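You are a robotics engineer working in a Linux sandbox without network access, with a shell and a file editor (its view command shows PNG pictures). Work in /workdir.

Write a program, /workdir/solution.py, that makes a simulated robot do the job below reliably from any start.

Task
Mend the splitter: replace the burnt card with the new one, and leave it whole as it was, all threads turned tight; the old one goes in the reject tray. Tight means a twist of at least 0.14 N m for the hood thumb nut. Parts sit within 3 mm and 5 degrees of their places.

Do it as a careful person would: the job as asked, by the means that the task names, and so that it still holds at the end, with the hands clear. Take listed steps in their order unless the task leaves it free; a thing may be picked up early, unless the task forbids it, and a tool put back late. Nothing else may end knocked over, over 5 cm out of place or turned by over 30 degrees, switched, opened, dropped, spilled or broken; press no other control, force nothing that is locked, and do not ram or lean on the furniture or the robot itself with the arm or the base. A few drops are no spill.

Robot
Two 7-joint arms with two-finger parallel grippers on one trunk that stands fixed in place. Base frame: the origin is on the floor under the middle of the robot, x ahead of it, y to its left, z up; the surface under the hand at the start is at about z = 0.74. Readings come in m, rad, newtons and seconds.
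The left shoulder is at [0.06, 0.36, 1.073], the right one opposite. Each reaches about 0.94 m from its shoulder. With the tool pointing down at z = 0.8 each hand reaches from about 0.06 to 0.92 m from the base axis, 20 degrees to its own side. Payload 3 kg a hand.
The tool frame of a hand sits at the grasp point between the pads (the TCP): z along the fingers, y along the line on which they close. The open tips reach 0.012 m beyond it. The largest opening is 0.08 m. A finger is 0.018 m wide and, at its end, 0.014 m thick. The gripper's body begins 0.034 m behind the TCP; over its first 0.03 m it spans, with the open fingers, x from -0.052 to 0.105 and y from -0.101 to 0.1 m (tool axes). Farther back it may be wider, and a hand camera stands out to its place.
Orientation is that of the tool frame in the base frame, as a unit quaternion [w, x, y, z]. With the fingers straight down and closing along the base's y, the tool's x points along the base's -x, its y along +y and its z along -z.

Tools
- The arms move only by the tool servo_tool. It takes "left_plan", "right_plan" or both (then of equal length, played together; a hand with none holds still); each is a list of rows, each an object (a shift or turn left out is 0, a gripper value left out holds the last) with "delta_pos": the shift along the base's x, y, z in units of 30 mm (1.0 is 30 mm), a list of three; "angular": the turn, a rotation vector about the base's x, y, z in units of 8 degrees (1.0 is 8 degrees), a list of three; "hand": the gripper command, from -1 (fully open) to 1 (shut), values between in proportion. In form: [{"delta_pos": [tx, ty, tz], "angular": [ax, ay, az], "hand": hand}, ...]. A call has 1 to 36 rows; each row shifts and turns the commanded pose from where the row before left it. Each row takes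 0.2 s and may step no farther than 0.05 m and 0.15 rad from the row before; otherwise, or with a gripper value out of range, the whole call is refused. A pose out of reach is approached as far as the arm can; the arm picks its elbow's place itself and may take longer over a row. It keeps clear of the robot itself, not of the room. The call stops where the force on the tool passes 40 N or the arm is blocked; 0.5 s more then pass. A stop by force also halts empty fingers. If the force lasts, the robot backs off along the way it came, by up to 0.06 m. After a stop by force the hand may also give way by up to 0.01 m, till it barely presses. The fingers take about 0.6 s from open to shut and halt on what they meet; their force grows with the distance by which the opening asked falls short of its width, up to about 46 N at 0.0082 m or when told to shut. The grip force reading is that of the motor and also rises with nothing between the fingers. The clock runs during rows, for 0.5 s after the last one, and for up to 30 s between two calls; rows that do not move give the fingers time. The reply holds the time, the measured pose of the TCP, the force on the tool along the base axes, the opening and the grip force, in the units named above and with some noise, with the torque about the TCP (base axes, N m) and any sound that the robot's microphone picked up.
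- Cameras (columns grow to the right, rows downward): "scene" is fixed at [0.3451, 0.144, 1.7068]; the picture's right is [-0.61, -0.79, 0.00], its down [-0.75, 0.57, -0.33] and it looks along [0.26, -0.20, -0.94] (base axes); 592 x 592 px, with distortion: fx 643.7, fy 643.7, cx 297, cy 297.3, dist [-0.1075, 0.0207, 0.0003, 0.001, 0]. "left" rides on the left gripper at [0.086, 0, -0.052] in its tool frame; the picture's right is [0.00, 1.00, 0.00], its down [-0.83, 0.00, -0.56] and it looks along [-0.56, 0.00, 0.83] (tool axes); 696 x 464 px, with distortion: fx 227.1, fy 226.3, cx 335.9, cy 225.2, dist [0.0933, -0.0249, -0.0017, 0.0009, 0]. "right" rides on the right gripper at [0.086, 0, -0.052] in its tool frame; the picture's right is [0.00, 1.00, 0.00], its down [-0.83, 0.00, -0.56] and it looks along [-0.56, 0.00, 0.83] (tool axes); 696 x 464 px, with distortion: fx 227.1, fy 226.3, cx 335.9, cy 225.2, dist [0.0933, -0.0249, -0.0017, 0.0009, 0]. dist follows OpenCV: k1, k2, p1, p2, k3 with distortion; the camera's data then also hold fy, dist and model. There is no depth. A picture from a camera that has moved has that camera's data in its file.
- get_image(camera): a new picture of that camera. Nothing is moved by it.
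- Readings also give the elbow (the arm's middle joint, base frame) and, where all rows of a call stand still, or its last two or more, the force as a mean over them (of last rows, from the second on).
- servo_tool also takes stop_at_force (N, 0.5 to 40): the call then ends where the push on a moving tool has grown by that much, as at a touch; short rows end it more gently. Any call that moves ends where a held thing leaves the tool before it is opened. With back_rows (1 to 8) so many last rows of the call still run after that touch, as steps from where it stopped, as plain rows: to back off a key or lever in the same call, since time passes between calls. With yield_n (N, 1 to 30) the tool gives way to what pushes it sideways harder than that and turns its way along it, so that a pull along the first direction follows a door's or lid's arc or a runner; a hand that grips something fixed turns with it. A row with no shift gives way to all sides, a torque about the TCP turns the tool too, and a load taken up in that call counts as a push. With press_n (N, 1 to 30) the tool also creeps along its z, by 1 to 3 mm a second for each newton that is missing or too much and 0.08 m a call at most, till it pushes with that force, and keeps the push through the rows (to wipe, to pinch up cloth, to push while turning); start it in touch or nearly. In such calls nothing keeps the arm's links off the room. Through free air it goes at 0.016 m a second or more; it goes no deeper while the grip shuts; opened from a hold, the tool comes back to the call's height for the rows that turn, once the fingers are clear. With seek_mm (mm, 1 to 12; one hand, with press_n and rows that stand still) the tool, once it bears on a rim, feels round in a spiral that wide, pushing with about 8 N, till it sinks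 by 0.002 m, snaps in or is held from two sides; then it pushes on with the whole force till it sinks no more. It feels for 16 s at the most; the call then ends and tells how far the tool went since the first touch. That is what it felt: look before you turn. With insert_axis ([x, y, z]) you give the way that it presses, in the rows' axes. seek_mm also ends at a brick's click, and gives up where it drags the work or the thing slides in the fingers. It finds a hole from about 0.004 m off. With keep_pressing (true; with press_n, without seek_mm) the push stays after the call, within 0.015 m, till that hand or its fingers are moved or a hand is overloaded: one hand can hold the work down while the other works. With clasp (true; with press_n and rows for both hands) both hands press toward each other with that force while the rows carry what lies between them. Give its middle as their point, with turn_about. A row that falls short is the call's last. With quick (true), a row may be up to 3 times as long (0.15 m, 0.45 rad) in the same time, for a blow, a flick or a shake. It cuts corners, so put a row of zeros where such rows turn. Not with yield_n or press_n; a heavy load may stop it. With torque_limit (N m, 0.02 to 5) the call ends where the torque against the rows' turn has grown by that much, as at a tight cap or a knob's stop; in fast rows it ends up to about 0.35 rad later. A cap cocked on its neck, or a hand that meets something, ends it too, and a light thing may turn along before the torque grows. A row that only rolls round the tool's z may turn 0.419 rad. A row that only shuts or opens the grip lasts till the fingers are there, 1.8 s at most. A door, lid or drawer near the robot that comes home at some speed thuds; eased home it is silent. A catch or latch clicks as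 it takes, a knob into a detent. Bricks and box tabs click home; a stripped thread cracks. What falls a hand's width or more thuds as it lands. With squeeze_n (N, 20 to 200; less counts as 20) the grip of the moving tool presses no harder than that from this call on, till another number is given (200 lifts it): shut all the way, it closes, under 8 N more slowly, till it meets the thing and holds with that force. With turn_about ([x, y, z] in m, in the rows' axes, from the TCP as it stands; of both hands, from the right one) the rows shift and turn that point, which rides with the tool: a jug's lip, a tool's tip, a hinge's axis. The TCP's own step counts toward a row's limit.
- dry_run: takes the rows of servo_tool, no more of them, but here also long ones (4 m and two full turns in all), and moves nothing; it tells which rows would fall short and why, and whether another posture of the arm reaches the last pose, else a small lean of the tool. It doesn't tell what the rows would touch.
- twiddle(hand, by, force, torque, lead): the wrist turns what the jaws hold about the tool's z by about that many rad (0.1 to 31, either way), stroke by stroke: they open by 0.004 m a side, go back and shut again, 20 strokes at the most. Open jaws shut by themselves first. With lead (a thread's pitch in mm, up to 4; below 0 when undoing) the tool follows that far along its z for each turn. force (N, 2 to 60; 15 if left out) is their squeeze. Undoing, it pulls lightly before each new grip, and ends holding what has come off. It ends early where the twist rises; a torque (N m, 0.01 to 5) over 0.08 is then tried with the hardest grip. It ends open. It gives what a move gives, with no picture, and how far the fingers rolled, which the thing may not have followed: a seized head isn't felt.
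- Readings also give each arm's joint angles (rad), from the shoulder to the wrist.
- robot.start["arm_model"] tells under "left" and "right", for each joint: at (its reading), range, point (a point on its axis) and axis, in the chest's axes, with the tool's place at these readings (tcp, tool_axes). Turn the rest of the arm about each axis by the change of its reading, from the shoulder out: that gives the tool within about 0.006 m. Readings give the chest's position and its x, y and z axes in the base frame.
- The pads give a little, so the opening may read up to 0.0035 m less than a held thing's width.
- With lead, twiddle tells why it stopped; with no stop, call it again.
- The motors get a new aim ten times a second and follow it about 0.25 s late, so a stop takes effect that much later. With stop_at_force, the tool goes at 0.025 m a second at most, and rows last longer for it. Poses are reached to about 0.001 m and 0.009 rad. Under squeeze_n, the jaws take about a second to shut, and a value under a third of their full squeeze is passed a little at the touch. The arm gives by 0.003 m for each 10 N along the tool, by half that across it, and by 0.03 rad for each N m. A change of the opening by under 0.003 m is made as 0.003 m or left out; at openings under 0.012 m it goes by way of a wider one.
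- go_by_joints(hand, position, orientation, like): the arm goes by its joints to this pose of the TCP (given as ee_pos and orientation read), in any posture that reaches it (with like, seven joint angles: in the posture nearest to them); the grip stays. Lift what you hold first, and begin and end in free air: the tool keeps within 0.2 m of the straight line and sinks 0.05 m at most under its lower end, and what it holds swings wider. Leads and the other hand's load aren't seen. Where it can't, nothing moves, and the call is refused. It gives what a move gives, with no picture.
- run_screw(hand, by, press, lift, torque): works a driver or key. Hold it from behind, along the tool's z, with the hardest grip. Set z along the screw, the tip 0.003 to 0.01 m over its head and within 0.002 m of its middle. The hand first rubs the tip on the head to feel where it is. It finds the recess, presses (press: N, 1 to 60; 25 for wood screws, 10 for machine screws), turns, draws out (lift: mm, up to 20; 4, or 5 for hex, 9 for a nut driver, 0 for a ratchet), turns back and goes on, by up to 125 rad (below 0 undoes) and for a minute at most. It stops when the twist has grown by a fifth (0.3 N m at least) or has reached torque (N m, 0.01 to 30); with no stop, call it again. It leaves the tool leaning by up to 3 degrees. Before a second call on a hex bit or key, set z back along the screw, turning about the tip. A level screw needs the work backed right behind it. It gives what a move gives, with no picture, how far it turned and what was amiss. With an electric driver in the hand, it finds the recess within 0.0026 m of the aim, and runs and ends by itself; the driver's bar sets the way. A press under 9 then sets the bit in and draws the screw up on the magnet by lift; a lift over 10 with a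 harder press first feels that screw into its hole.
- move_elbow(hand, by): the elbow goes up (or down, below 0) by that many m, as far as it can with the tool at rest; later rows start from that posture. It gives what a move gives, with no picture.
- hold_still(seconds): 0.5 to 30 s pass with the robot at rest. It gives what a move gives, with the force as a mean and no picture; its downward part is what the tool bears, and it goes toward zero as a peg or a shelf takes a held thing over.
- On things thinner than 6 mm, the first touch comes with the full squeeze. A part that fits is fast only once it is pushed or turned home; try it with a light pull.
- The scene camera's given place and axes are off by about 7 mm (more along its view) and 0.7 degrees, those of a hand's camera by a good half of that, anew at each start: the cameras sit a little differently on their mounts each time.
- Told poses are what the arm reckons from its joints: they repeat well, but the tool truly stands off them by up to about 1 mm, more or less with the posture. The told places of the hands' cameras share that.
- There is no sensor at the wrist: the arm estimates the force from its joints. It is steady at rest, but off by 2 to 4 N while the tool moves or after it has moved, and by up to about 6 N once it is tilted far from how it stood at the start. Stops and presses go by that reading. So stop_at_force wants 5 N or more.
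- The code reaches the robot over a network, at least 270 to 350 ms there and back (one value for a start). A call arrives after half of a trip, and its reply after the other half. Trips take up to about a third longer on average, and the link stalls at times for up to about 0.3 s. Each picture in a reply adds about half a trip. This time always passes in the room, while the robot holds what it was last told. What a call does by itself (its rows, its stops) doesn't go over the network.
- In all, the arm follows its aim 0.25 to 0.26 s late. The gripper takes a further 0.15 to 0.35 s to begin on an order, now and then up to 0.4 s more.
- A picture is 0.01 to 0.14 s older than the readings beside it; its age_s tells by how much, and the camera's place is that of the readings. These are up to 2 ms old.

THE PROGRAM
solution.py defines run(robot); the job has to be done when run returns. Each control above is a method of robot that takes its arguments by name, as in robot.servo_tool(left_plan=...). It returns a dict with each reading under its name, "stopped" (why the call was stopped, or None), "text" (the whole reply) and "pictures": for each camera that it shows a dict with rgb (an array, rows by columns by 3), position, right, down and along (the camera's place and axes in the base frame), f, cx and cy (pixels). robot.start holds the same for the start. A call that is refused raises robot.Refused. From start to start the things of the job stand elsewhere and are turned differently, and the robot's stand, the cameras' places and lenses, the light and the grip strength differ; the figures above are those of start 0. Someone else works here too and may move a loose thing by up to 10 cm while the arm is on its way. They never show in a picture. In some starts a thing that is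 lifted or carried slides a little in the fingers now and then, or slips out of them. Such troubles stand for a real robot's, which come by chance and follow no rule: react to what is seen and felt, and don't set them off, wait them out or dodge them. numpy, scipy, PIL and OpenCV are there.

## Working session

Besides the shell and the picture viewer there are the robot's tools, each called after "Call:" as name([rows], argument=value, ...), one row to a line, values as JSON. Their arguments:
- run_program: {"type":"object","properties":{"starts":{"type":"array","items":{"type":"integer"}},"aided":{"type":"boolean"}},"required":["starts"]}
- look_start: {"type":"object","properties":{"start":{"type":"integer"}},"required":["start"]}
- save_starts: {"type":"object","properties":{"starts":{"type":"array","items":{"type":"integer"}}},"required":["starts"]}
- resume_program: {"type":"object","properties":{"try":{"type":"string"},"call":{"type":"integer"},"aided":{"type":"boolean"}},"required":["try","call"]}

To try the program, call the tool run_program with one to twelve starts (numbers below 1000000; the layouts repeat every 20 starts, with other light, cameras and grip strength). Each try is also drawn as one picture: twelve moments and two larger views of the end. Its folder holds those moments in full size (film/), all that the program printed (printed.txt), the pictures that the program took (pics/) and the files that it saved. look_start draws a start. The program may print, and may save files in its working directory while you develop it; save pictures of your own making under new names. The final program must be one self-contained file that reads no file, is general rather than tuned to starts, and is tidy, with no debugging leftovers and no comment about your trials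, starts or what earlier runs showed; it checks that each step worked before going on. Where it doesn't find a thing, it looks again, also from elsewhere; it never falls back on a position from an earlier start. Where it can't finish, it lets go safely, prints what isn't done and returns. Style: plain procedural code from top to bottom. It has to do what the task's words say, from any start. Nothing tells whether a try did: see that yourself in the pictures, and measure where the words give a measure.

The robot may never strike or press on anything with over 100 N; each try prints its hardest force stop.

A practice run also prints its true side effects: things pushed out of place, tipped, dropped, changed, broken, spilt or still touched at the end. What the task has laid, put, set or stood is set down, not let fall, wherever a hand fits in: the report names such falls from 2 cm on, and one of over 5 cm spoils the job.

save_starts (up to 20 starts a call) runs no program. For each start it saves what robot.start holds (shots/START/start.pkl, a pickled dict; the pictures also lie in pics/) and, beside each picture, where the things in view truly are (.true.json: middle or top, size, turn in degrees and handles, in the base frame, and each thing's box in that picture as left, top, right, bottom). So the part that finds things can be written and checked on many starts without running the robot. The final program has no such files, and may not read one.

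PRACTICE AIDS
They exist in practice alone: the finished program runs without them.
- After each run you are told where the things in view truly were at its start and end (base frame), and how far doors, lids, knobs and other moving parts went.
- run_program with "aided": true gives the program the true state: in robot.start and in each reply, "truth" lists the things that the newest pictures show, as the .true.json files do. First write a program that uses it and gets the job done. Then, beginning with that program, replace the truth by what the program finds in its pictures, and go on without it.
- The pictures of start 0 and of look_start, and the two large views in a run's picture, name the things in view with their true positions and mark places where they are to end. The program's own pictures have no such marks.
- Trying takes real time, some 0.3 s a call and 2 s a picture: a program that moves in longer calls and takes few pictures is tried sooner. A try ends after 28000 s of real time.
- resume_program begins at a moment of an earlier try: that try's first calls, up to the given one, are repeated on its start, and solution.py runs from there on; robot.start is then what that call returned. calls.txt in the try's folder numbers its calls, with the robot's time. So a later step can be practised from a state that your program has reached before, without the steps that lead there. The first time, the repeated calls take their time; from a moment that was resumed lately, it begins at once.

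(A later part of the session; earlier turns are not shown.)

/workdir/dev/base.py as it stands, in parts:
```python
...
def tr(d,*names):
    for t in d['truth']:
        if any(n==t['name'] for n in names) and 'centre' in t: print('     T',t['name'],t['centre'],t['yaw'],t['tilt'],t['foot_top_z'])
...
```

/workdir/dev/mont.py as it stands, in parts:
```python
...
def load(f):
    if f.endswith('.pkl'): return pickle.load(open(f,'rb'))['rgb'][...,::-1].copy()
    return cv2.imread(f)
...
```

```bash
cd /workdir; cut -c1-230 runs/010_start12/printed.txt | head -90
```

```text
[touch] t=17.8 p=[714.9 126.1 859.5] rv=[  0.1   0.1 -90.2] F=[-1.4, -1.5, 0.7] Mz=-0.04 w=0.0338 g=0.0 ['stopped in row 4 (left hand): the force on the tool changed by as much as was asked; the commanded pose now li']
[undo] t=24.5 p=[715.4 127.1 861.4] rv=[-0.1 -0.4 48.5] F=[0.6, 1.9, 2.4] Mz=0.06 w=0.0187 g=50.0 
[undo] t=32.8 p=[715.3 126.9 862.2] rv=[ 0.1 -0.2 48.2] F=[-2.0, -0.1, 3.6] Mz=0.01 w=0.0185 g=50.0 
[undo] t=41.1 p=[715.3 127.  862.4] rv=[-0.1 -0.1 48.2] F=[-3.8, 1.5, 3.2] Mz=0.07 w=0.0187 g=49.7 
[undo] t=49.4 p=[715.3 126.7 863.7] rv=[ 0.1 -0.4 47.9] F=[-1.8, 0.4, 3.3] Mz=0.08 w=0.0187 g=49.9 
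[undo] t=57.4 p=[715.4 126.9 864.3] rv=[ 0.  -0.2 48.1] F=[-1.1, 2.0, 4.0] Mz=0.08 w=0.0185 g=49.7 
[undo] t=65.8 p=[715.5 126.7 864.7] rv=[ 0.1 -0.2 48. ] F=[-1.5, 0.9, 2.8] Mz=-0.05 w=0.0187 g=49.9 
[pull] t=67.4 p=[715.5 126.7 864.7] rv=[ 0.  -0.4 47.9] F=[-2.9, 0.7, 0.7] Mz=-0.11 w=0.0187 g=49.9 ['stopped in row 3 (left hand): the force on the tool changed by as much as was asked; the commanded pose now li']
[undo] t=75.6 p=[715.5 127.1 866. ] rv=[ 0.2  0.1 47.8] F=[-0.1, 1.6, 2.7] Mz=-0.04 w=0.0187 g=49.7 
[pull] t=77.3 p=[715.5 127.1 866. ] rv=[ 0.4  0.  47.6] F=[0.7, 1.4, 0.6] Mz=-0.04 w=0.0187 g=50.4 ['stopped in row 3 (left hand): the force on the tool changed by as much as was asked; the commanded pose now li']
[undo] t=85.5 p=[715.7 127.3 866.6] rv=[-0.1  0.  48.3] F=[1.7, 5.3, 4.6] Mz=0.01 w=0.0187 g=50.2 
[pull] t=87.2 p=[715.6 127.3 866.6] rv=[ 0.  -0.1 48.2] F=[1.6, 2.6, 2.1] Mz=0.05 w=0.0187 g=49.5 ['stopped in row 3 (left hand): the force on the tool changed by as much as was asked; the commanded pose now li']
[undo] t=95.4 p=[715.3 127.3 866.3] rv=[-0.2  0.  47.6] F=[3.6, 4.7, 0.3] Mz=0.19 w=0.0185 g=50.4 
[pull] t=96.9 p=[713.1 123.9 870.6] rv=[-0.4  0.2 47.5] F=[-2.0, -0.9, -0.2] Mz=-0.08 w=0.0185 g=49.8 
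   inhand nutoff [ 1.7 -0.5  8.5] -110.0 0 w 0.0185 [0.711, 0.12, 0.874]
   inhand nutdown [ 0.6 -0.3  8.3] 112.0 0 w 0.0185 [0.654, 0.239, 0.777]
[touch] t=105.9 p=[654.3 238.5 764.5] rv=[ -0.1   0.3 -89.8] F=[-0.5, 0.2, -0.4] Mz=0.03 w=0.0185 g=50.8 ['stopped in row 7 (left hand): the force on the tool changed by as much as was asked; the commanded pose now li']
[touch] t=114.6 p=[715.1  14.3 859.6] rv=[  0.3   0.1 -90.1] F=[-0.1, -0.6, 0.3] Mz=0.09 w=0.0336 g=0.0 ['stopped in row 4 (left hand): the force on the tool changed by as much as was asked; the commanded pose now li']
[undo] t=121.4 p=[714.7  14.9 860.8] rv=[ 0.2 -0.4 48.2] F=[-0.9, 2.7, -0.3] Mz=0.19 w=0.0187 g=50.2 
[undo] t=129.8 p=[714.8  14.7 862. ] rv=[ 0.2 -0.2 48. ] F=[-2.6, 2.9, 2.9] Mz=0.04 w=0.0185 g=50.1 
[undo] t=138.1 p=[715.1  14.8 862.9] rv=[ 0.1 -0.1 48.1] F=[-1.2, 3.2, 1.5] Mz=0.02 w=0.0187 g=50.8 
[undo] t=146.8 p=[714.5  14.3 863.1] rv=[ 0.2 -0.1 47.8] F=[-1.1, 2.1, 2.7] Mz=0.03 w=0.0187 g=49.7 
[undo] t=155.0 p=[715.1  14.7 864.3] rv=[ 0.1 -0.1 48.1] F=[-3.0, 2.6, 4.4] Mz=-0.09 w=0.0185 g=49.5 
[undo] t=163.6 p=[714.7  14.2 865.2] rv=[ 0.1  0.  48.2] F=[-1.4, 2.2, 3.4] Mz=-0.12 w=0.0187 g=50.2 
[pull] t=165.3 p=[714.7  14.2 865.2] rv=[ 0.1  0.  47.9] F=[-0.4, 0.6, 1.1] Mz=-0.15 w=0.0187 g=49.9 ['stopped in row 3 (left hand): the force on the tool changed by as much as was asked; the commanded pose now li']
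[undo] t=173.5 p=[714.5  13.9 865.8] rv=[-0.1  0.  47.5] F=[-4.7, 2.2, 1.8] Mz=0.07 w=0.0187 g=50.7 
[pull] t=175.2 p=[714.5  13.9 865.8] rv=[-0.1  0.  47.5] F=[-2.6, 0.2, -0.1] Mz=0.08 w=0.0187 g=50.4 ['stopped in row 3 (left hand): the force on the tool changed by as much as was asked; the commanded pose now li']
[undo] t=183.5 p=[714.7  14.  865.8] rv=[ 0.1 -0.2 47.6] F=[-4.8, 2.0, 5.0] Mz=0.02 w=0.0187 g=50.8 
[pull] t=185.2 p=[714.7  14.  865.9] rv=[ 0.  -0.2 47.8] F=[-2.5, 0.5, 3.0] Mz=0.0 w=0.0187 g=50.0 ['stopped in row 3 (left hand): the force on the tool changed by as much as was asked; the commanded pose now li']
[undo] t=193.2 p=[714.6  13.5 866.3] rv=[ 0.   0.1 48. ] F=[-4.3, 2.5, -0.5] Mz=-0.14 w=0.0185 g=49.8 
[pull] t=194.7 p=[715.5  13.4 870.8] rv=[ 0.1  0.  47.9] F=[-1.7, -0.4, 0.6] Mz=0.04 w=0.0185 g=50.4 
   inhand nutoff [-0.2  0.4  8. ] -110.0 0 w 0.0185 [0.716, 0.014, 0.875]
   inhand nutdown [-1.9  0.5  9.5] 112.0 0 w 0.0185 [0.656, 0.308, 0.777]
[touch] t=204.7 p=[655.3 309.5 764.4] rv=[  0.3   0.  -89.9] F=[-1.8, -1.2, 1.1] Mz=0.06 w=0.0185 g=50.2 ['stopped in row 7 (left hand): the force on the tool changed by as much as was asked; the commanded pose now li']
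   inhand hoodgrip [-0.4  0.1 14.1] -90.0 0 w 0.0557 [0.716, 0.07, 0.821]
   inhand hoodup [ 0.  -0.3 13.8] -90.0 0 w 0.0557 [0.715, 0.07, 0.888]
   inhand hooddown [-0.8  0.1 13.7] -90.0 0 w 0.0557 [0.735, 0.309, 0.789]
[touch] t=224.1 p=[735.6 310.  791.3] rv=[ -0.1  -0.  -90.2] F=[-0.3, -2.0, 0.8] Mz=0.12 w=0.0557 g=49.9 ['stopped in row 5 (left hand): the force on the tool changed by as much as was asked; the commanded pose now li']
[] t=237.0 p=[742.8  68.8 919.6] rv=[ 0.1 -0.2  0.1] F=[-0.2, -0.1, -1.2] Mz=-0.07 w=0.0799 g=0.1 
[EVENT] t=238.7 p=[742.9  68.7 919.8] rv=[ 0.1 -0.2  0. ] F=[-0.2, -0.1, -1.0] Mz=-0.07 w=0.0799 g=0.0 ['right hand out of reach, approached as far as the arm can: row 1 (row 1: the arm is stretched; short by 0.002 ']
    None
[] t=238.7 p=[742.9  68.7 919.8] rv=[ 0.1 -0.2  0. ] F=[-0.2, -0.1, -1.0] Mz=-0.07 w=0.0799 g=0.0 ['right hand out of reach, approached as far as the arm can: row 1 (row 1: the arm is stretched; short by 0.002 ']
[] t=241.7 p=[733.8  78.9 913. ] rv=[  0.1   0.  126.6] F=[-0.1, -1.7, -0.3] Mz=-0.11 w=0.0799 g=0.0 
[] t=244.1 p=[719.   69.8 930.5] rv=[  0.2   0.4 177.4] F=[-0.3, 1.4, -0.6] Mz=-0.05 w=0.0799 g=0.1 
[] t=252.7 p=[722.2  70.1 844.2] rv=[ 0.2 -0.1 20.6] F=[-1.3, 2.5, -0.1] Mz=-1.0 w=0.0067 g=50.2 ['heard: pop']
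   inhand burntgrip [ 7.9 -0.5 25.2] -89.0 0 w 0.0067 [0.715, 0.067, 0.819]
   inhand burntup [ 7.2 -2.3 26.6] -68.0 1 w 0.0005 [0.717, 0.064, 0.886]
   inhand tray [ 6.3 -3.  26.6] -68.0 2 w 0.0005 [0.747, -0.155, 0.883]
     T reject tray [0.755, -0.185, 0.762] -90.0 0 [0.751, 0.773]
[EVENT] t=264.7 p=[ 768.2 -182.5  864.5] rv=[24.5 -3.5 10.6] F=[-0.5, 3.0, -15.5] Mz=-0.28 w=0.0034 g=49.8 ['stopped in row 2 (right hand): the force on the tool passed its limit at 42 N (the readings are from after the']
    stopped in row 2 (right hand): the force on the tool passed its limit at 42 N (the readings are from after the stop); the commanded pose is now the measured one
   inhand burntdown [ 9.7 -9.9 21.5] -79.0 1 w 0.0034 [0.761, -0.184, 0.84]
[touch] t=266.6 p=[ 766.8 -183.8  865.3] rv=[24.2 -3.5 10.9] F=[0.8, 1.1, -16.9] Mz=-0.18 w=0.0031 g=49.9 ['stopped in row 2 (right hand): the force on the tool changed by as much as was asked; the commanded pose now l']
     T burnt card [0.76, -0.183, 0.839] -78.0 1 [0.817, 0.861]
     T reject tray [0.755, -0.185, 0.762] -90.0 0 [0.751, 0.773]
   inhand newgrip [ 0.8 -3.3 19.3] -90.0 0 w 0.0007 [0.68, -0.093, 0.777]
   inhand newup [ 0.2 -3.  19. ] -90.0 0 w 0.0007 [0.68, -0.093, 0.885]
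   inhand newhover [ 0.4 -3.9 19.1] -90.0 0 w 0.0007 [0.715, 0.067, 0.885]
   inhand newlow [ 0.1 -2.7 19.4] -90.0 0 w 0.0007 [0.715, 0.068, 0.836]
[touch] t=295.3 p=[715.2  70.3 834.7] rv=[ 0.1  0.1 -0.3] F=[0.5, 0.5, 1.2] Mz=0.03 w=0.0007 g=49.9 
[press] t=296.8 p=[715.3  70.2 833.5] rv=[ 0.1  0.1 -0.2] F=[0.2, -0.1, 1.6] Mz=-0.06 w=0.0007 g=49.9 
[press] t=298.3 p=[715.2  70.2 831.3] rv=[ 0.1  0.1 -0.2] F=[0.2, 0.7, 1.3] Mz=-0.26 w=0.0007 g=50.1 
[press] t=299.7 p=[714.9  70.  829.8] rv=[ 0.1  0.1 -0.2] F=[-0.3, 0.7, 0.7] Mz=-0.04 w=0.0007 g=50.0 
[press] t=301.2 p=[714.7  69.9 828.6] rv=[ 0.1  0.1 -0.2] F=[0.0, 0.7, 1.2] Mz=-0.13 w=0.0007 g=49.7 
[press] t=302.8 p=[714.3  69.5 827. ] rv=[ 0.1  0.1 -0.2] F=[0.0, 0.9, 0.6] Mz=-0.21 w=0.0007 g=49.6 
[press] t=304.3 p=[714.3  69.7 825.9] rv=[ 0.1  0.1 -0.2] F=[0.3, 0.6, 1.1] Mz=-0.11 w=0.0007 g=49.9 
[press] t=305.7 p=[713.4  69.5 823.8] rv=[ 0.1  0.1 -0.2] F=[0.2, 0.3, 1.0] Mz=-0.24 w=0.0007 g=50.2 
[press] t=307.2 p=[713.5  69.6 822.6] rv=[ 0.1  0.1 -0.2] F=[0.4, 0.6, 1.4] Mz=-0.09 w=0.0007 g=50.1 
[] t=308.7 p=[713.6  69.6 822.8] rv=[ 0.1  0.1 -0.2] F=[0.5, 0.7, 1.5] Mz=-0.09 w=0.0137 g=0.1 
     T card [0.756, -0.154, 0.837] -82.0 0 [0.816, 0.859]
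     T card [0.712, 0.044, 0.753] 9.0 92 [0.746, 0.761]
     T card [0.764, -0.214, 0.837] -82.0 0 [0.816, 0.859]
     T card hood [0.735, 0.31, 0.777] -90.0 0 [0.751, 0.803]
   inhand hoodgrip [-1.1  0.1 14.2] -90.0 0 w 0.0557 [0.735, 0.309, 0.777]
   inhand hoodhover [-1.3 -0.6 14.6] -90.0 0 w 0.0557 [0.755, 0.069, 0.887]
     T splitter chassis [0.758, -0.181, 0.821] -82.0 0 [0.77, 0.872]
[EVENT] t=329.3 p=[756.  -47.9 901.5] rv=[  0.1  -0.1 -89.9] F=[-2.4, -0.3, -0.9] Mz=0.02 w=0.0557 g=50.3 ['left hand out of reach, approached as far as the arm can: row 4 (row 4: the arm is stretched; short by 0.025 m']
    None
[EVENT] t=331.1 p=[754.6 -52.  883.9] rv=[  0.1  -0.1 -89.9] F=[-1.1, 0.1, 0.5] Mz=-0.03 w=0.0557 g=50.0 ['left hand out of reach, approached as far as the arm can: row 3 (row 3: the arm is stretched; short by 0.01 m ']
    None
   inhand hoodlow [-1.   0.4 13.9] -90.0 0 w 0.0557 [0.755, -0.053, 0.87]
[touch] t=333.7 p=[754.2 -52.2 862.1] rv=[  0.3  -0.3 -89.9] F=[-0.6, 0.5, -0.7] Mz=0.23 w=0.0557 g=49.3 
     T card hood [0.757, -0.043, 0.812] -88.0 37 [0.751, 0.874]
     T hood thumb nut [0.654, 0.238, 0.756] 112.0 0 [0.751, 0.762]
     T hood thumb nut [0.655, 0.308, 0.756] 112.0 0 [0.751, 0.762]
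   inhand nutgrip [-15.5   5.1  31.4] 112.0 0 w 0.0 [0.655, 0.308, 0.756]
     T hood thumb nut [0.654, 0.238, 0.756] 112.0 0 [0.751, 0.762]
     T hood thumb nut [0.655, 0.308, 0.756] 112.0 0 [0.751, 0.762]
   inhand nutgrip [19.7  3.2 21.8] 112.0 0 w 0.0 [0.655, 0.308, 0.756]
     T hood thumb nut [0.654, 0.238, 0.756] 112.0 0 [0.751, 0.762]
```

View /workdir/runs/010_start12/film.png

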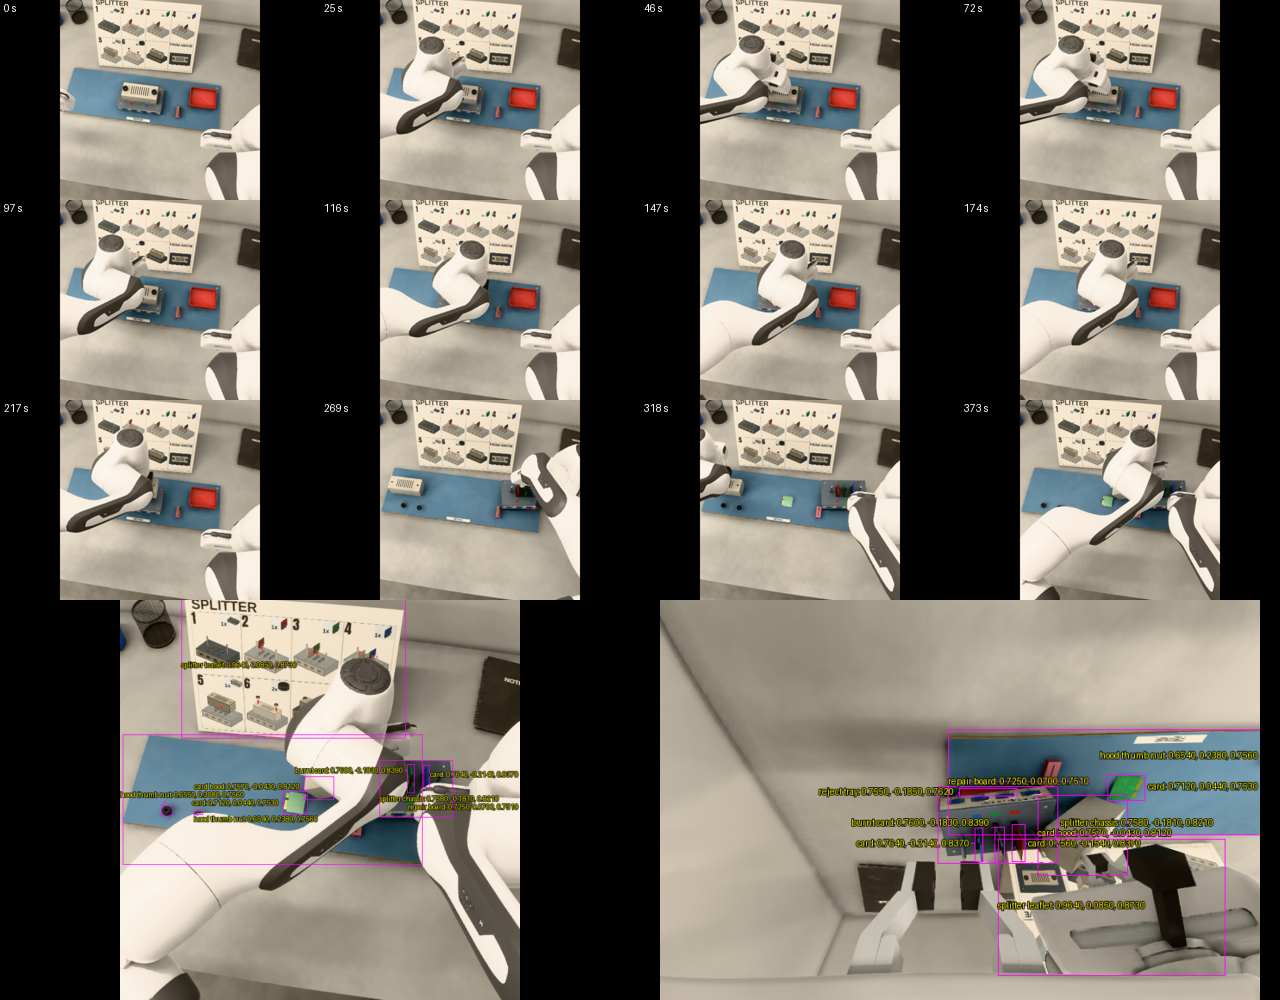

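```bash
cd /workdir; cut -c1-200 runs/010_start0/printed.txt | sed -n '1,125p'
```

```text
[touch] t=15.9 p=[615.3 126.4 859. ] rv=[ -0.  -0. -90.] F=[-0.6, -0.4, 2.8] Mz=-0.06 w=0.0345 g=0.0 ['stopped in row 4 (left hand): the force on the tool changed by as much as was asked; the commande
[undo] t=22.5 p=[614.8 126.1 860.9] rv=[ 0.2 -0.1 47.8] F=[0.3, 3.8, 2.2] Mz=-0.08 w=0.0189 g=46.0 
[undo] t=30.5 p=[615.1 126.3 861.9] rv=[ 0.1 -0.2 48.2] F=[0.0, 1.5, 2.7] Mz=-0.06 w=0.0184 g=45.8 
[undo] t=38.6 p=[614.8 126.1 862.4] rv=[ 0.  -0.2 47.9] F=[-2.0, 4.2, 3.1] Mz=-0.03 w=0.0189 g=45.9 
[undo] t=46.8 p=[615. 126. 863.] rv=[ 0.2  0.  48.1] F=[1.3, 1.5, 0.1] Mz=-0.03 w=0.0189 g=45.9 
[undo] t=55.3 p=[615.3 126.2 863.6] rv=[-0.2  0.  47.8] F=[1.0, 2.8, -0.2] Mz=-0.1 w=0.0184 g=46.0 
[undo] t=63.3 p=[614.9 126.1 864.4] rv=[ 0.5  0.1 47.6] F=[0.6, 3.7, 1.6] Mz=-0.07 w=0.0186 g=45.8 
[pull] t=64.8 p=[614.9 126.1 864.4] rv=[ 0.5  0.1 47.5] F=[-0.1, 1.3, -0.2] Mz=-0.07 w=0.0186 g=45.7 ['stopped in row 3 (left hand): the force on the tool changed by as much as was asked; the commande
[undo] t=73.0 p=[615.3 126.4 865.3] rv=[-0.6 -0.1 48.2] F=[-0.1, 2.1, 0.2] Mz=-0.04 w=0.0189 g=45.7 
[pull] t=74.5 p=[615.2 126.4 865.3] rv=[-0.6 -0.1 48.2] F=[0.4, 1.7, 0.1] Mz=-0.11 w=0.0189 g=46.5 ['stopped in row 3 (left hand): the force on the tool changed by as much as was asked; the commanded 
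[undo] t=82.8 p=[615.1 126.1 865.7] rv=[ 0.4  0.  47.5] F=[1.5, 2.3, -0.1] Mz=0.01 w=0.0189 g=45.9 
[pull] t=84.5 p=[615.  126.1 865.7] rv=[ 0.2  0.  47.5] F=[1.2, 1.7, -0.1] Mz=0.03 w=0.0189 g=46.0 ['stopped in row 3 (left hand): the force on the tool changed by as much as was asked; the commanded 
[undo] t=92.8 p=[614.7 125.7 866. ] rv=[-0.1  0.2 48.5] F=[-1.0, 3.9, 0.4] Mz=-0.06 w=0.0184 g=46.1 
[pull] t=94.3 p=[614.2 125.1 870.7] rv=[-0.2  0.1 48. ] F=[-1.5, 1.0, -0.3] Mz=-0.09 w=0.0184 g=45.9 
   inhand nutoff [-0.3 -0.6  7.5] -109.0 0 w 0.0184 [0.614, 0.124, 0.875]
   inhand nutdown [ 0.3 -0.4  8.5] 113.0 0 w 0.0184 [0.555, 0.239, 0.777]
[touch] t=103.7 p=[554.5 239.6 764.5] rv=[ -0.  -0. -90.] F=[-0.4, -0.9, 1.5] Mz=-0.01 w=0.0184 g=46.0 ['stopped in row 7 (left hand): the force on the tool changed by as much as was asked; the comman
[touch] t=114.1 p=[615.2  13.1 859. ] rv=[ -0.  -0. -90.] F=[-1.2, 0.9, 0.9] Mz=0.03 w=0.0336 g=0.0 ['stopped in row 4 (left hand): the force on the tool changed by as much as was asked; the commanded
[undo] t=120.8 p=[614.4  14.2 861.4] rv=[ 0.1  0.  48.2] F=[-0.1, -0.9, 1.7] Mz=-0.09 w=0.0189 g=46.2 
[undo] t=128.8 p=[614.5  13.8 861.6] rv=[ 0.   0.  48.5] F=[-3.6, -0.2, 1.9] Mz=-0.01 w=0.0184 g=46.3 
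[undo] t=137.3 p=[614.4  13.9 862.4] rv=[-0.1  0.2 48.2] F=[-4.1, 0.8, 3.3] Mz=-0.02 w=0.0189 g=45.8 
[undo] t=145.6 p=[614.2  13.8 862.9] rv=[ 0.2  0.1 48.4] F=[-3.6, -1.0, 2.1] Mz=-0.06 w=0.0189 g=46.0 
[undo] t=154.0 p=[613.8  13.4 863.6] rv=[-0.2  0.1 48. ] F=[-3.4, -0.3, 0.8] Mz=-0.07 w=0.0186 g=46.0 
[undo] t=162.0 p=[614.4  13.8 864.7] rv=[-0.1  0.2 48.3] F=[-3.4, -0.5, 3.3] Mz=-0.03 w=0.0186 g=46.2 
[pull] t=163.7 p=[614.4  13.9 864.7] rv=[-0.2  0.1 48.4] F=[-1.4, 0.5, 0.5] Mz=-0.05 w=0.0186 g=46.0 ['stopped in row 3 (left hand): the force on the tool changed by as much as was asked; the commande
[undo] t=171.7 p=[613.8  13.1 865.2] rv=[ 0.2  0.1 47.4] F=[-6.4, 0.7, 2.6] Mz=-0.02 w=0.0189 g=45.6 
[pull] t=173.3 p=[613.8  13.1 865.2] rv=[ 0.2  0.1 47.6] F=[-2.5, -1.2, -0.1] Mz=-0.02 w=0.0189 g=46.2 ['stopped in row 3 (left hand): the force on the tool changed by as much as was asked; the comman
[undo] t=181.6 p=[613.1  12.4 866.1] rv=[-0.4  0.  47.8] F=[-8.6, -3.2, 3.1] Mz=-0.01 w=0.0189 g=46.3 
[pull] t=183.1 p=[613.1  12.4 866.1] rv=[-0.4 -0.1 47.9] F=[-0.5, -0.3, 0.1] Mz=0.02 w=0.0189 g=46.2 ['stopped in row 3 (left hand): the force on the tool changed by as much as was asked; the commande
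[undo] t=191.3 p=[614.2  14.  865.6] rv=[ 0.   0.2 48.1] F=[-2.0, -2.3, 0.5] Mz=0.08 w=0.0186 g=45.8 
[pull] t=192.8 p=[614.8  14.5 870.4] rv=[ 0.   0.1 47.6] F=[-0.5, 0.7, -1.5] Mz=0.0 w=0.0186 g=46.0 
   inhand nutoff [-0.5  0.5  7.1] -108.0 0 w 0.0186 [0.615, 0.015, 0.875]
   inhand nutdown [-0.7 -0.1 12.9] 113.0 0 w 0.0182 [0.555, 0.31, 0.772]
[touch] t=202.5 p=[555.  310.1 768.9] rv=[ -0.1   0.1 -89.9] F=[-1.0, 0.3, 1.2] Mz=-0.07 w=0.0182 g=45.7 ['stopped in row 6 (left hand): the force on the tool changed by as much as was asked; the comm
   inhand hoodgrip [ 0.1 -0.2 14.7] -90.0 0 w 0.0559 [0.615, 0.07, 0.821]
   inhand hoodup [ 0.2  0.3 15.2] -90.0 0 w 0.0559 [0.615, 0.07, 0.888]
   inhand hooddown [ 0.3 -0.2 15.4] -90.0 0 w 0.0559 [0.635, 0.31, 0.788]
[touch] t=223.2 p=[635.5 309.8 791.8] rv=[ -0.1  -0.1 -90.2] F=[-0.5, 0.4, 0.0] Mz=0.06 w=0.0559 g=45.7 ['stopped in row 5 (left hand): the force on the tool changed by as much as was asked; the comma
[] t=234.4 p=[644.3  70.4 919.1] rv=[-0.1  0.1  0. ] F=[1.3, 0.0, -1.5] Mz=-0.01 w=0.08 g=0.1 
[] t=236.7 p=[615.2  69.6 899.6] rv=[  0.2   0.  -55.1] F=[2.6, -0.3, 0.4] Mz=0.05 w=0.08 g=0.1 
[] t=239.7 p=[615.   80.5 900.1] rv=[ 0.   0.1 90. ] F=[0.0, -0.1, -3.4] Mz=-0.09 w=0.08 g=0.3 
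[] t=242.1 p=[604.6  69.8 919.6] rv=[  0.    0.2 150. ] F=[-0.6, 1.8, -3.0] Mz=-0.23 w=0.08 g=0.0 
[] t=250.5 p=[614.8  69.2 837.3] rv=[-0.1 -0.2 -0.2] F=[0.7, -3.1, 0.0] Mz=-0.15 w=0.0007 g=46.3 
   inhand burntgrip [-0.1 -2.2 18.3] -90.0 0 w 0.0007 [0.615, 0.067, 0.819]
[EVENT] t=252.8 p=[614.5  70.1 849.6] rv=[ 0.  -0.2  0. ] F=[1.1, -0.2, -2.4] Mz=-0.07 w=0.0007 g=45.9 ['heard: pop']
    None
   inhand burntup [ 0.5 -1.8 18.1] -90.0 0 w 0.0007 [0.614, 0.068, 0.886]
   inhand tray [ 0.1 -2.9 19. ] -90.0 0 w 0.0007 [0.645, -0.153, 0.886]
     T reject tray [0.655, -0.185, 0.762] -90.0 0 [0.751, 0.773]
   inhand burntdown [-0.3 -2.7 19.3] -90.0 25 w 0.0007 [0.655, -0.179, 0.792]
[touch] t=263.5 p=[ 655.  -185.4  791.9] rv=[25.  0.  0.] F=[0.3, 1.6, -0.3] Mz=0.0 w=0.0007 g=46.7 ['stopped in row 7 (right hand): the force on the tool changed by as much as was asked; the commande
     T burnt card [0.653, -0.189, 0.757] 5.0 92 [0.75, 0.765]
     T reject tray [0.655, -0.185, 0.762] -90.0 0 [0.751, 0.773]
   inhand newgrip [ 0.1 -3.  18.7] -90.0 0 w 0.0007 [0.58, -0.093, 0.778]
   inhand newup [-0.  -2.1 19.7] -90.0 0 w 0.0007 [0.58, -0.092, 0.885]
   inhand newhover [-0.4 -1.8 19.4] -90.0 0 w 0.0007 [0.615, 0.068, 0.885]
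   inhand newlow [-0.1 -2.2 19.6] -90.0 0 w 0.0007 [0.615, 0.068, 0.836]
[touch] t=290.7 p=[614.9  70.  844.3] rv=[-0.1  0.  -0.1] F=[-0.7, 1.3, 0.2] Mz=0.02 w=0.0007 g=45.8 ['stopped in row 6 (right hand): the force on the tool changed by as much as was asked; the command
[press] t=292.2 p=[614.8  70.2 844.3] rv=[-0.1 -0.2 -0.2] F=[1.5, -0.1, 2.2] Mz=0.0 w=0.0007 g=46.6 
[press] t=293.7 p=[614.8  70.3 844.2] rv=[-0.1 -0.2 -0.2] F=[-1.0, -0.7, 6.1] Mz=-0.01 w=0.0007 g=46.1 
[press] t=295.2 p=[614.8  70.4 844.3] rv=[-0.2 -0.2 -0.2] F=[-1.9, -1.3, 8.7] Mz=0.01 w=0.0007 g=45.7 
[press] t=296.8 p=[614.7  70.3 844.2] rv=[ 0.  -0.3 -0.1] F=[-1.2, -0.5, 10.9] Mz=0.02 w=0.0007 g=46.3 
[press] t=298.2 p=[614.6  70.4 844.2] rv=[-0.1 -0.5 -0.1] F=[-0.2, -1.4, 12.3] Mz=0.02 w=0.0007 g=46.4 
[press] t=299.7 p=[614.6  70.2 844.2] rv=[ 0.1 -0.5 -0.1] F=[-1.3, -0.2, 15.4] Mz=0.02 w=0.0007 g=45.7 
[press] t=301.3 p=[614.5  70.3 844.2] rv=[ 0.1 -0.7 -0.1] F=[-0.4, -1.0, 16.8] Mz=0.02 w=0.0007 g=45.9 
[press] t=302.8 p=[614.5  70.5 844.2] rv=[ 0.  -0.7 -0.1] F=[-1.5, -2.0, 20.4] Mz=0.02 w=0.0007 g=45.9 
[] t=304.9 p=[614.1  70.6 844.1] rv=[ 0.  -0.7  0. ] F=[-0.2, 1.5, -0.5] Mz=-0.02 w=0.0138 g=0.0 
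     T card [0.615, 0.097, 0.819] -90.0 0 [0.797, 0.84]
     T card [0.615, 0.067, 0.82] -91.0 0 [0.798, 0.841]
     T card [0.615, 0.037, 0.819] -90.0 0 [0.797, 0.84]
     T card hood [0.636, 0.31, 0.777] -90.0 0 [0.751, 0.803]
   inhand hoodgrip [-0.1 -0.2 14.3] -90.0 0 w 0.0559 [0.636, 0.31, 0.777]
   inhand hoodhover [ 0.3 -0.  14.5] -90.0 0 w 0.0559 [0.655, 0.07, 0.887]
     T splitter chassis [0.613, 0.07, 0.802] -90.0 0 [0.751, 0.853]
   inhand hoodlow [ 0.1 -0.2 15.2] -90.0 0 w 0.0559 [0.615, 0.07, 0.835]
[touch] t=330.3 p=[615.5  69.9 835.4] rv=[  0.3  -0.1 -90. ] F=[-0.2, -0.2, 0.4] Mz=-0.09 w=0.0559 g=45.4 ['stopped in row 6 (left hand): the force on the tool changed by as much as was asked; the com
     T card hood [0.616, 0.07, 0.821] -90.0 0 [0.795, 0.847]
     T hood thumb nut [0.555, 0.24, 0.756] 113.0 0 [0.751, 0.762]
     T hood thumb nut [0.555, 0.31, 0.756] 113.0 0 [0.751, 0.762]
   inhand nutgrip [-0.7  0.4  7.6] 112.0 1 w 0.0186 [0.555, 0.239, 0.757]
   inhand nuthover [ 0.  -0.1  6.6] -138.0 1 w 0.0186 [0.615, 0.126, 0.873]
[touch] t=349.0 p=[614.7 126.  864.9] rv=[ 0.   0.1 19.9] F=[-0.5, -0.7, 2.4] Mz=0.03 w=0.0184 g=46.3 ['stopped in row 6 (left hand): the force on the tool changed by as much as was asked; the command
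   inhand nuton [-0.3 -0.1  6.9] -138.0 0 w 0.0184 [0.615, 0.126, 0.858]
[turn] t=353.0 p=[615.  126.  864.4] rv=[ -0.3   0.  173.6] F=[-0.5, 0.4, 4.2] Mz=-0.03 w=0.0184 g=45.5 
[pull] t=354.8 p=[615.  126.  864.4] rv=[ -0.3   0.  173.6] F=[-0.4, 0.4, 1.3] Mz=-0.02 w=0.0184 g=46.0 ['stopped in row 3 (left hand): the force on the tool changed by as much as was asked; the comma
[do] t=362.9 p=[614.2 125.8 863.7] rv=[  0.2  -0.2 172.1] F=[-0.6, 1.9, 0.1] Mz=-0.02 w=0.0189 g=46.3 
[do] t=370.8 p=[614.7 125.8 863.1] rv=[  0.2  -0.2 172.2] F=[-0.5, 0.7, 0.6] Mz=-0.06 w=0.0189 g=45.7 
[do] t=378.9 p=[614.6 125.9 861.9] rv=[  0.5   0.  172.1] F=[-0.8, 0.0, -0.5] Mz=-0.08 w=0.0186 g=46.0 
[do] t=386.9 p=[614.7 125.8 861.8] rv=[  0.3  -0.2 172.2] F=[-1.2, 0.1, 0.0] Mz=-0.01 w=0.0184 g=45.9 
[do] t=394.9 p=[614.7 125.9 860.8] rv=[  0.5  -0.2 172.3] F=[0.3, -0.9, 0.5] Mz=-0.1 w=0.0189 g=45.7 
[do] t=403.2 p=[615.  125.8 860.3] rv=[  0.   -0.2 172.2] F=[-1.7, 1.9, 0.5] Mz=-0.02 w=0.0189 g=45.9 
   inhand before tw [-0.1 -0.2  7.3] 29.0 0 w 0.0299 [0.615, 0.126, 0.853]
[tw] t=443.8 p=[614.7 125.8 860.6] rv=[   0.1   -0.  -138.2] F=[-0.2, -0.2, 0.1] Mz=-0.08 w=0.0306 g=0.1 ['fingers rolled: 6.213', 'strokes: 5', 'stopped: the twist at the wrist rose to the torque ask
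   inhand tw [0.3 0.  8.6] 21.0 0 w 0.0306 [0.615, 0.126, 0.852]
the twist at the wrist rose to the torque asked for
     T hood thumb nut [0.615, 0.126, 0.852] 21.0 0 [0.847, 0.858]
     T hood thumb nut [0.555, 0.31, 0.756] 113.0 0 [0.751, 0.762]
   inhand nutgrip [0.3 0.4 7.8] 113.0 1 w 0.0186 [0.555, 0.31, 0.757]
   inhand nuthover [-0.2 -0.2  8.1] -137.0 1 w 0.0186 [0.615, 0.014, 0.872]
[touch] t=462.7 p=[614.5  13.9 865.7] rv=[-0.1  0.2 19.9] F=[0.6, 0.0, 1.0] Mz=0.02 w=0.0186 g=46.5 ['stopped in row 6 (left hand): the force on the tool changed by as much as was asked; the commanded
   inhand nuton [0.4 0.3 7.7] -137.0 0 w 0.0186 [0.614, 0.014, 0.858]
[turn] t=466.7 p=[614.2  13.7 865.2] rv=[ -0.3   0.  173.6] F=[-2.9, -1.8, 3.8] Mz=-0.02 w=0.0184 g=46.2 
[pull] t=468.3 p=[614.2  13.7 865.2] rv=[ -0.3   0.  173.6] F=[-1.1, -0.7, 1.5] Mz=-0.01 w=0.0184 g=45.0 ['stopped in row 3 (left hand): the force on the tool changed by as much as was asked; the comm
[do] t=476.6 p=[612.8  14.  864.1] rv=[  0.7   0.2 172. ] F=[-9.3, 3.8, 1.3] Mz=-0.1 w=0.0189 g=46.1 
[do] t=485.4 p=[613.3  13.9 863.5] rv=[  0.3   0.5 172.2] F=[-7.9, 0.4, 0.6] Mz=-0.07 w=0.0189 g=46.1 
[do] t=494.2 p=[613.1  14.1 862.3] rv=[  0.5   0.2 172.2] F=[-8.8, 1.9, 0.2] Mz=-0.04 w=0.0186 g=45.9 
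[do] t=502.8 p=[613.3  14.2 862.1] rv=[  0.5   0.  172.2] F=[-7.6, 0.5, -0.4] Mz=0.0 w=0.0186 g=46.3 
[do] t=511.3 p=[613.1  14.  860.9] rv=[  0.3   0.  172. ] F=[-9.0, 0.6, 0.6] Mz=0.02 w=0.0189 g=46.4 
[do] t=519.9 p=[613.6  13.9 860.9] rv=[  0.3  -0.2 172.3] F=[-10.2, 1.9, -0.1] Mz=-0.12 w=0.0189 g=45.8 
   inhand before tw [ 1.3 -0.3  8. ] 28.0 0 w 0.0299 [0.615, 0.014, 0.853]
[tw] t=565.2 p=[613.5  13.6 861.1] rv=[   0.1   -0.  -110.5] F=[-0.4, -0.3, 0.2] Mz=-0.01 w=0.0308 g=0.0 ['fingers rolled: 8.221', 'strokes: 5', 'stopped: the twist at the wrist rose to the torque ask
   inhand tw [0.5 0.3 9.1] 19.0 0 w 0.0308 [0.614, 0.014, 0.852]
the twist at the wrist rose to the torque asked for
     T card hood [0.615, 0.07, 0.821] -90.0 0 [0.795, 0.847]
     T hood thumb nut [0.615, 0.126, 0.852] 20.0 0 [0.847, 0.858]
     T hood thumb nut [0.614, 0.014, 0.852] 19.0 0 [0.847, 0.858]
```

```bash
cd /workdir; grep -h -o "the force on the tool changed by as much as was asked.*" -r runs/*/printed.txt | awk '{print length($0) "\t" $0}' | sort -rn | head -2 | cut -c1-400; python - <<'E'
import json,glob
for s in range(20):
    T={}
    for f in glob.glob(f'shots/{s}/pics/*.true.json'):
        for t in json.load(open(f))['things']:
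            if 'centre' in t: T[t['name']]=t
    h=T.get('card hood',{}).get('centre'); tr=T.get('reject tray',{})
    print(s,h,tr.get('centre'),tr.get('yaw'),T.get('card',{}).get('centre'),[k for k in T if k not in('card hood','card','reject tray','hood thumb nut','splitter chassis','repair board','splitter leaflet')])
E
ls runs/010_start0 | head -80 | tr '\n' ' '; du -sh runs; df -h . | tail -1
```

```text
132	the force on the tool changed by as much as was asked; the commanded pose now lies on the row's line, as far along as the tool got"]
132	the force on the tool changed by as much as was asked; the commanded pose now lies on the row's line, as far along as the tool got"]
0 [0.615, 0.07, 0.821] [0.655, -0.185, 0.762] -90.0 [0.58, -0.093, 0.777] []
1 [0.665, 0.12, 0.821] [0.627, -0.141, 0.762] -129.0 [0.63, -0.043, 0.777] []
2 [0.615, 0.12, 0.821] [0.655, -0.135, 0.762] -90.0 [0.58, -0.043, 0.777] []
3 [0.615, 0.12, 0.821] [0.655, -0.135, 0.762] -90.0 [0.58, -0.043, 0.777] []
4 [0.615, 0.12, 0.821] [0.572, -0.122, 0.762] -157.0 [0.58, -0.043, 0.777] []
5 [0.615, 0.07, 0.821] [0.574, -0.162, 0.762] 178.0 [0.58, -0.093, 0.777] []
6 [0.665, 0.12, 0.821] [0.626, -0.135, 0.762] 177.0 [0.63, -0.043, 0.777] []
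7 [0.665, 0.12, 0.821] [0.705, -0.135, 0.762] -90.0 [0.63, -0.043, 0.777] []
8 [0.615, 0.12, 0.821] [0.655, -0.135, 0.762] -90.0 [0.58, -0.043, 0.777] []
9 [0.615, 0.12, 0.821] [0.655, -0.135, 0.762] -90.0 [0.58, -0.043, 0.777] []
10 [0.615, 0.12, 0.821] [0.655, -0.135, 0.762] -90.0 [0.58, -0.043, 0.777] []
11 [0.615, 0.12, 0.821] [0.655, -0.135, 0.762] -90.0 [0.58, -0.043, 0.777] []
12 [0.715, 0.07, 0.821] [0.755, -0.185, 0.762] -90.0 [0.68, -0.093, 0.777] []
13 [0.615, 0.12, 0.821] [0.575, -0.136, 0.762] 157.0 [0.58, -0.043, 0.777] []
14 [0.665, 0.07, 0.821] [0.683, -0.168, 0.762] 16.0 [0.63, -0.093, 0.777] []
15 [0.615, 0.12, 0.821] [0.538, -0.127, 0.762] 81.0 [0.58, -0.043, 0.777] []
16 [0.615, 0.12, 0.821] [0.655, -0.135, 0.762] -90.0 [0.58, -0.043, 0.777] []
17 [0.665, 0.07, 0.821] [0.598, -0.163, 0.762] 179.0 [0.63, -0.093, 0.777] []
18 [0.615, 0.12, 0.821] [0.655, -0.135, 0.762] -90.0 [0.58, -0.043, 0.777] []
19 [0.615, 0.12, 0.821] [0.553, -0.129, 0.762] 111.0 [0.58, -0.043, 0.777] []
calls.txt film film.png pics printed.txt snap_01_cal.pkl snap_02_cal.pkl snap_03_cal.pkl snap_04_cal.pkl snap_05_overnut.pkl snap_06_nutoff.pkl snap_07_nutdown.pkl snap_08_overnut.pkl snap_09_nutoff.pkl snap_10_nutdown.pkl snap_11_overhood.pkl snap_12_hoodgrip.pkl snap_13_hoodup.pkl snap_14_hooddown.pkl snap_15_cards.pkl snap_16_rcal.pkl snap_17_rcal.pkl snap_18_rcal.pkl snap_19_rcal.pkl snap_20_overburnt.pkl snap_21_burntgrip.pkl snap_22_burntup.pkl snap_23_tray.pkl snap_24_burntdown.pkl snap_25_intray.pkl snap_26_newside.pkl snap_27_newover.pkl snap_28_newgrip.pkl snap_29_newup.pkl snap_30_newhover.pkl snap_31_side.pkl snap_32_newlow.pkl snap_33_seated.pkl snap_34_hoodfar.pkl snap_35_hoodnear.pkl snap_36_hoodgrip.pkl snap_37_hoodhover.pkl snap_38_hoodlow.pkl snap_39_hoodon.pkl snap_40_nutfar.pkl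 snap_41_nutnear.pkl snap_42_nutgrip.pkl snap_43_nuthover.pkl snap_44_nuton.pkl snap_45_before tw.pkl snap_46_tw.pkl snap_47_nutfar.pkl snap_48_nutnear.pkl snap_49_nutgrip.pkl snap_50_nuthover.pkl snap_51_nuton.pkl snap_52_before tw.pkl snap_53_tw.pkl snap_54_end.pkl solution.py 408M	runs
/dev/vda        252G  1.9G   80G   3% /
```

```bash
cd /workdir; R=runs/010_start0; python dev/mont.py $R/snap_15_cards.pkl $R/snap_20_overburnt.pkl $R/snap_22_burntup.pkl $R/snap_30_newhover.pkl $R/snap_31_side.pkl $R/snap_32_newlow.pkl -c 2 -s 2 -k 176,120,496,400
```

```text
(no output)
```

View /workdir/tmp/m.png

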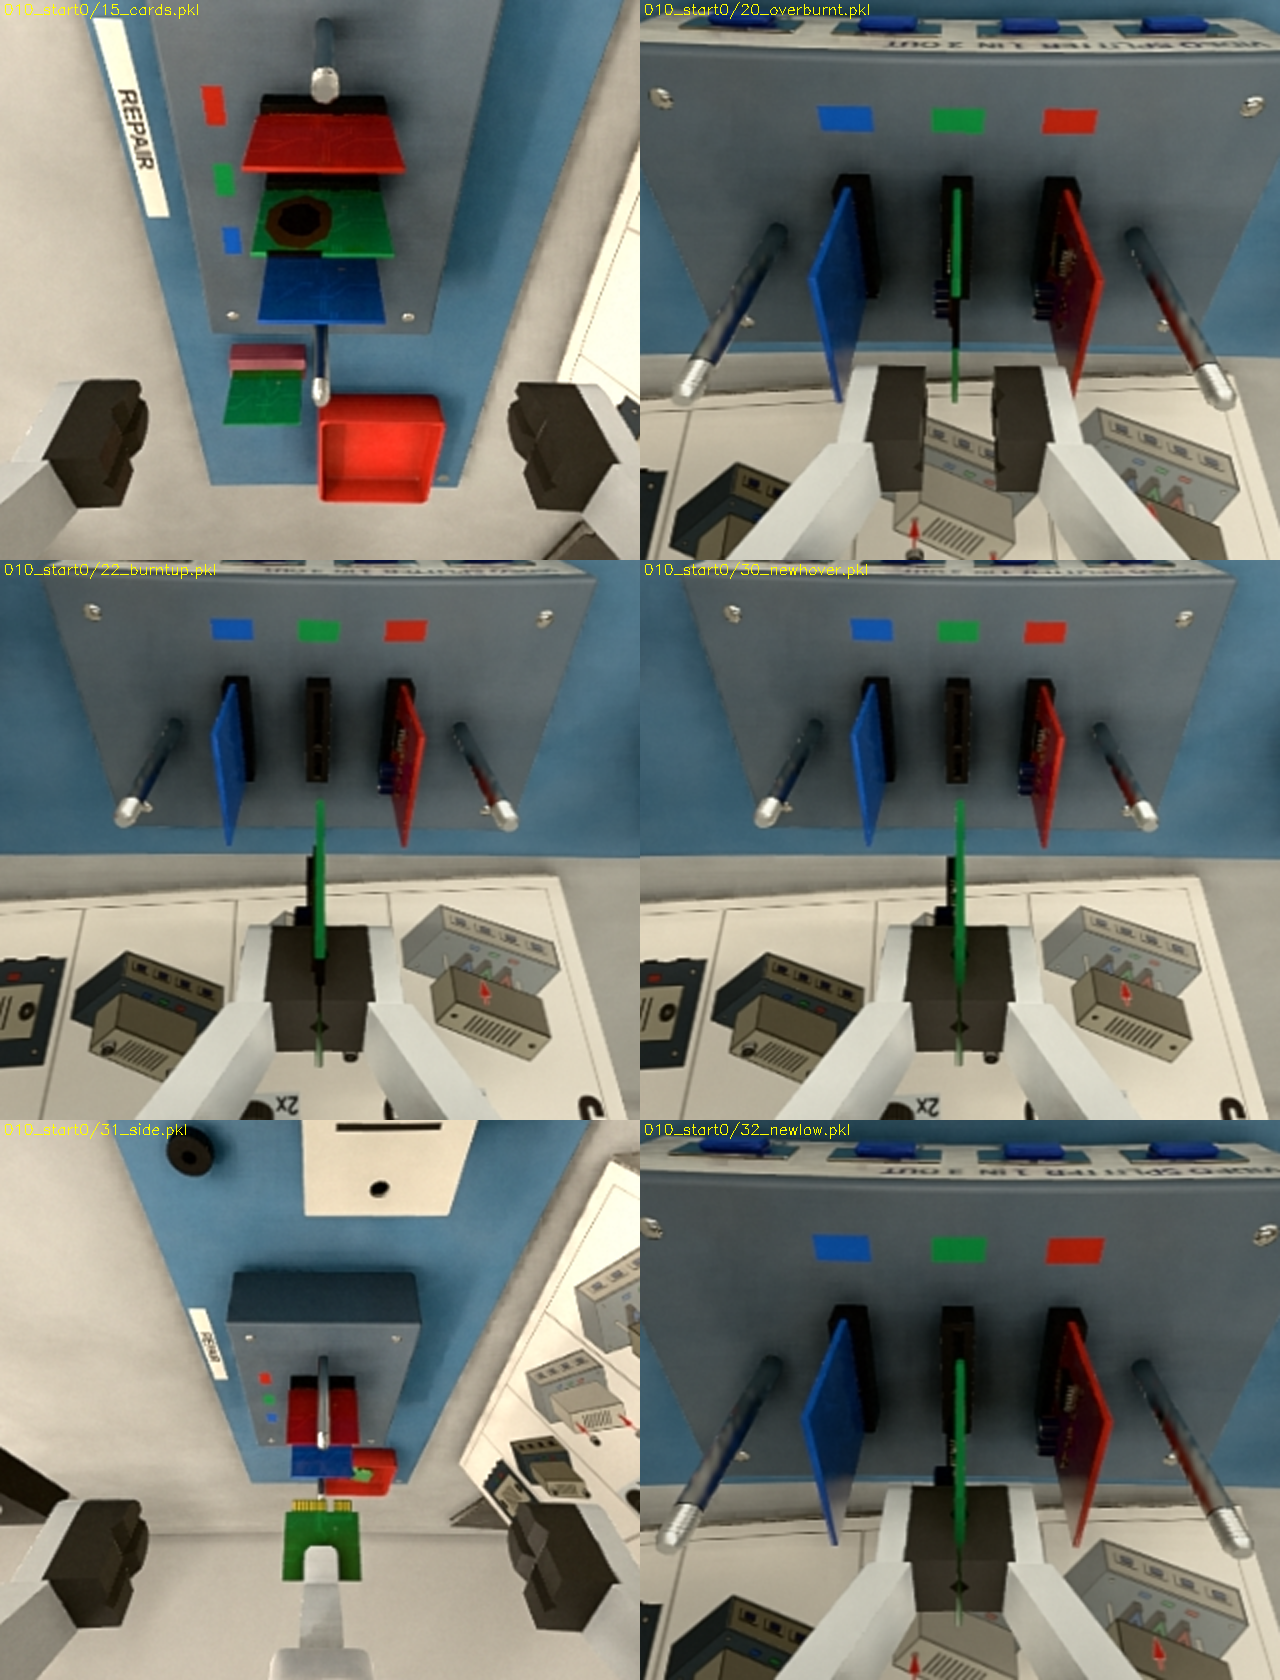

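```bash
cd /workdir; R=runs/010_start0; python dev/mont.py $R/snap_05_overnut.pkl $R/snap_10_nutdown.pkl $R/snap_43_nuthover.pkl $R/snap_41_nutnear.pkl  -c 2 -s 3 -k 236,170,436,370 -o tmp/m.png;  python dev/mont.py $R/snap_11_overhood.pkl $R/snap_37_hoodhover.pkl $R/snap_38_hoodlow.pkl $R/snap_01_cal.pkl  -c 2 -s 1 -o tmp/m2.png
```

```text
(no output)
```

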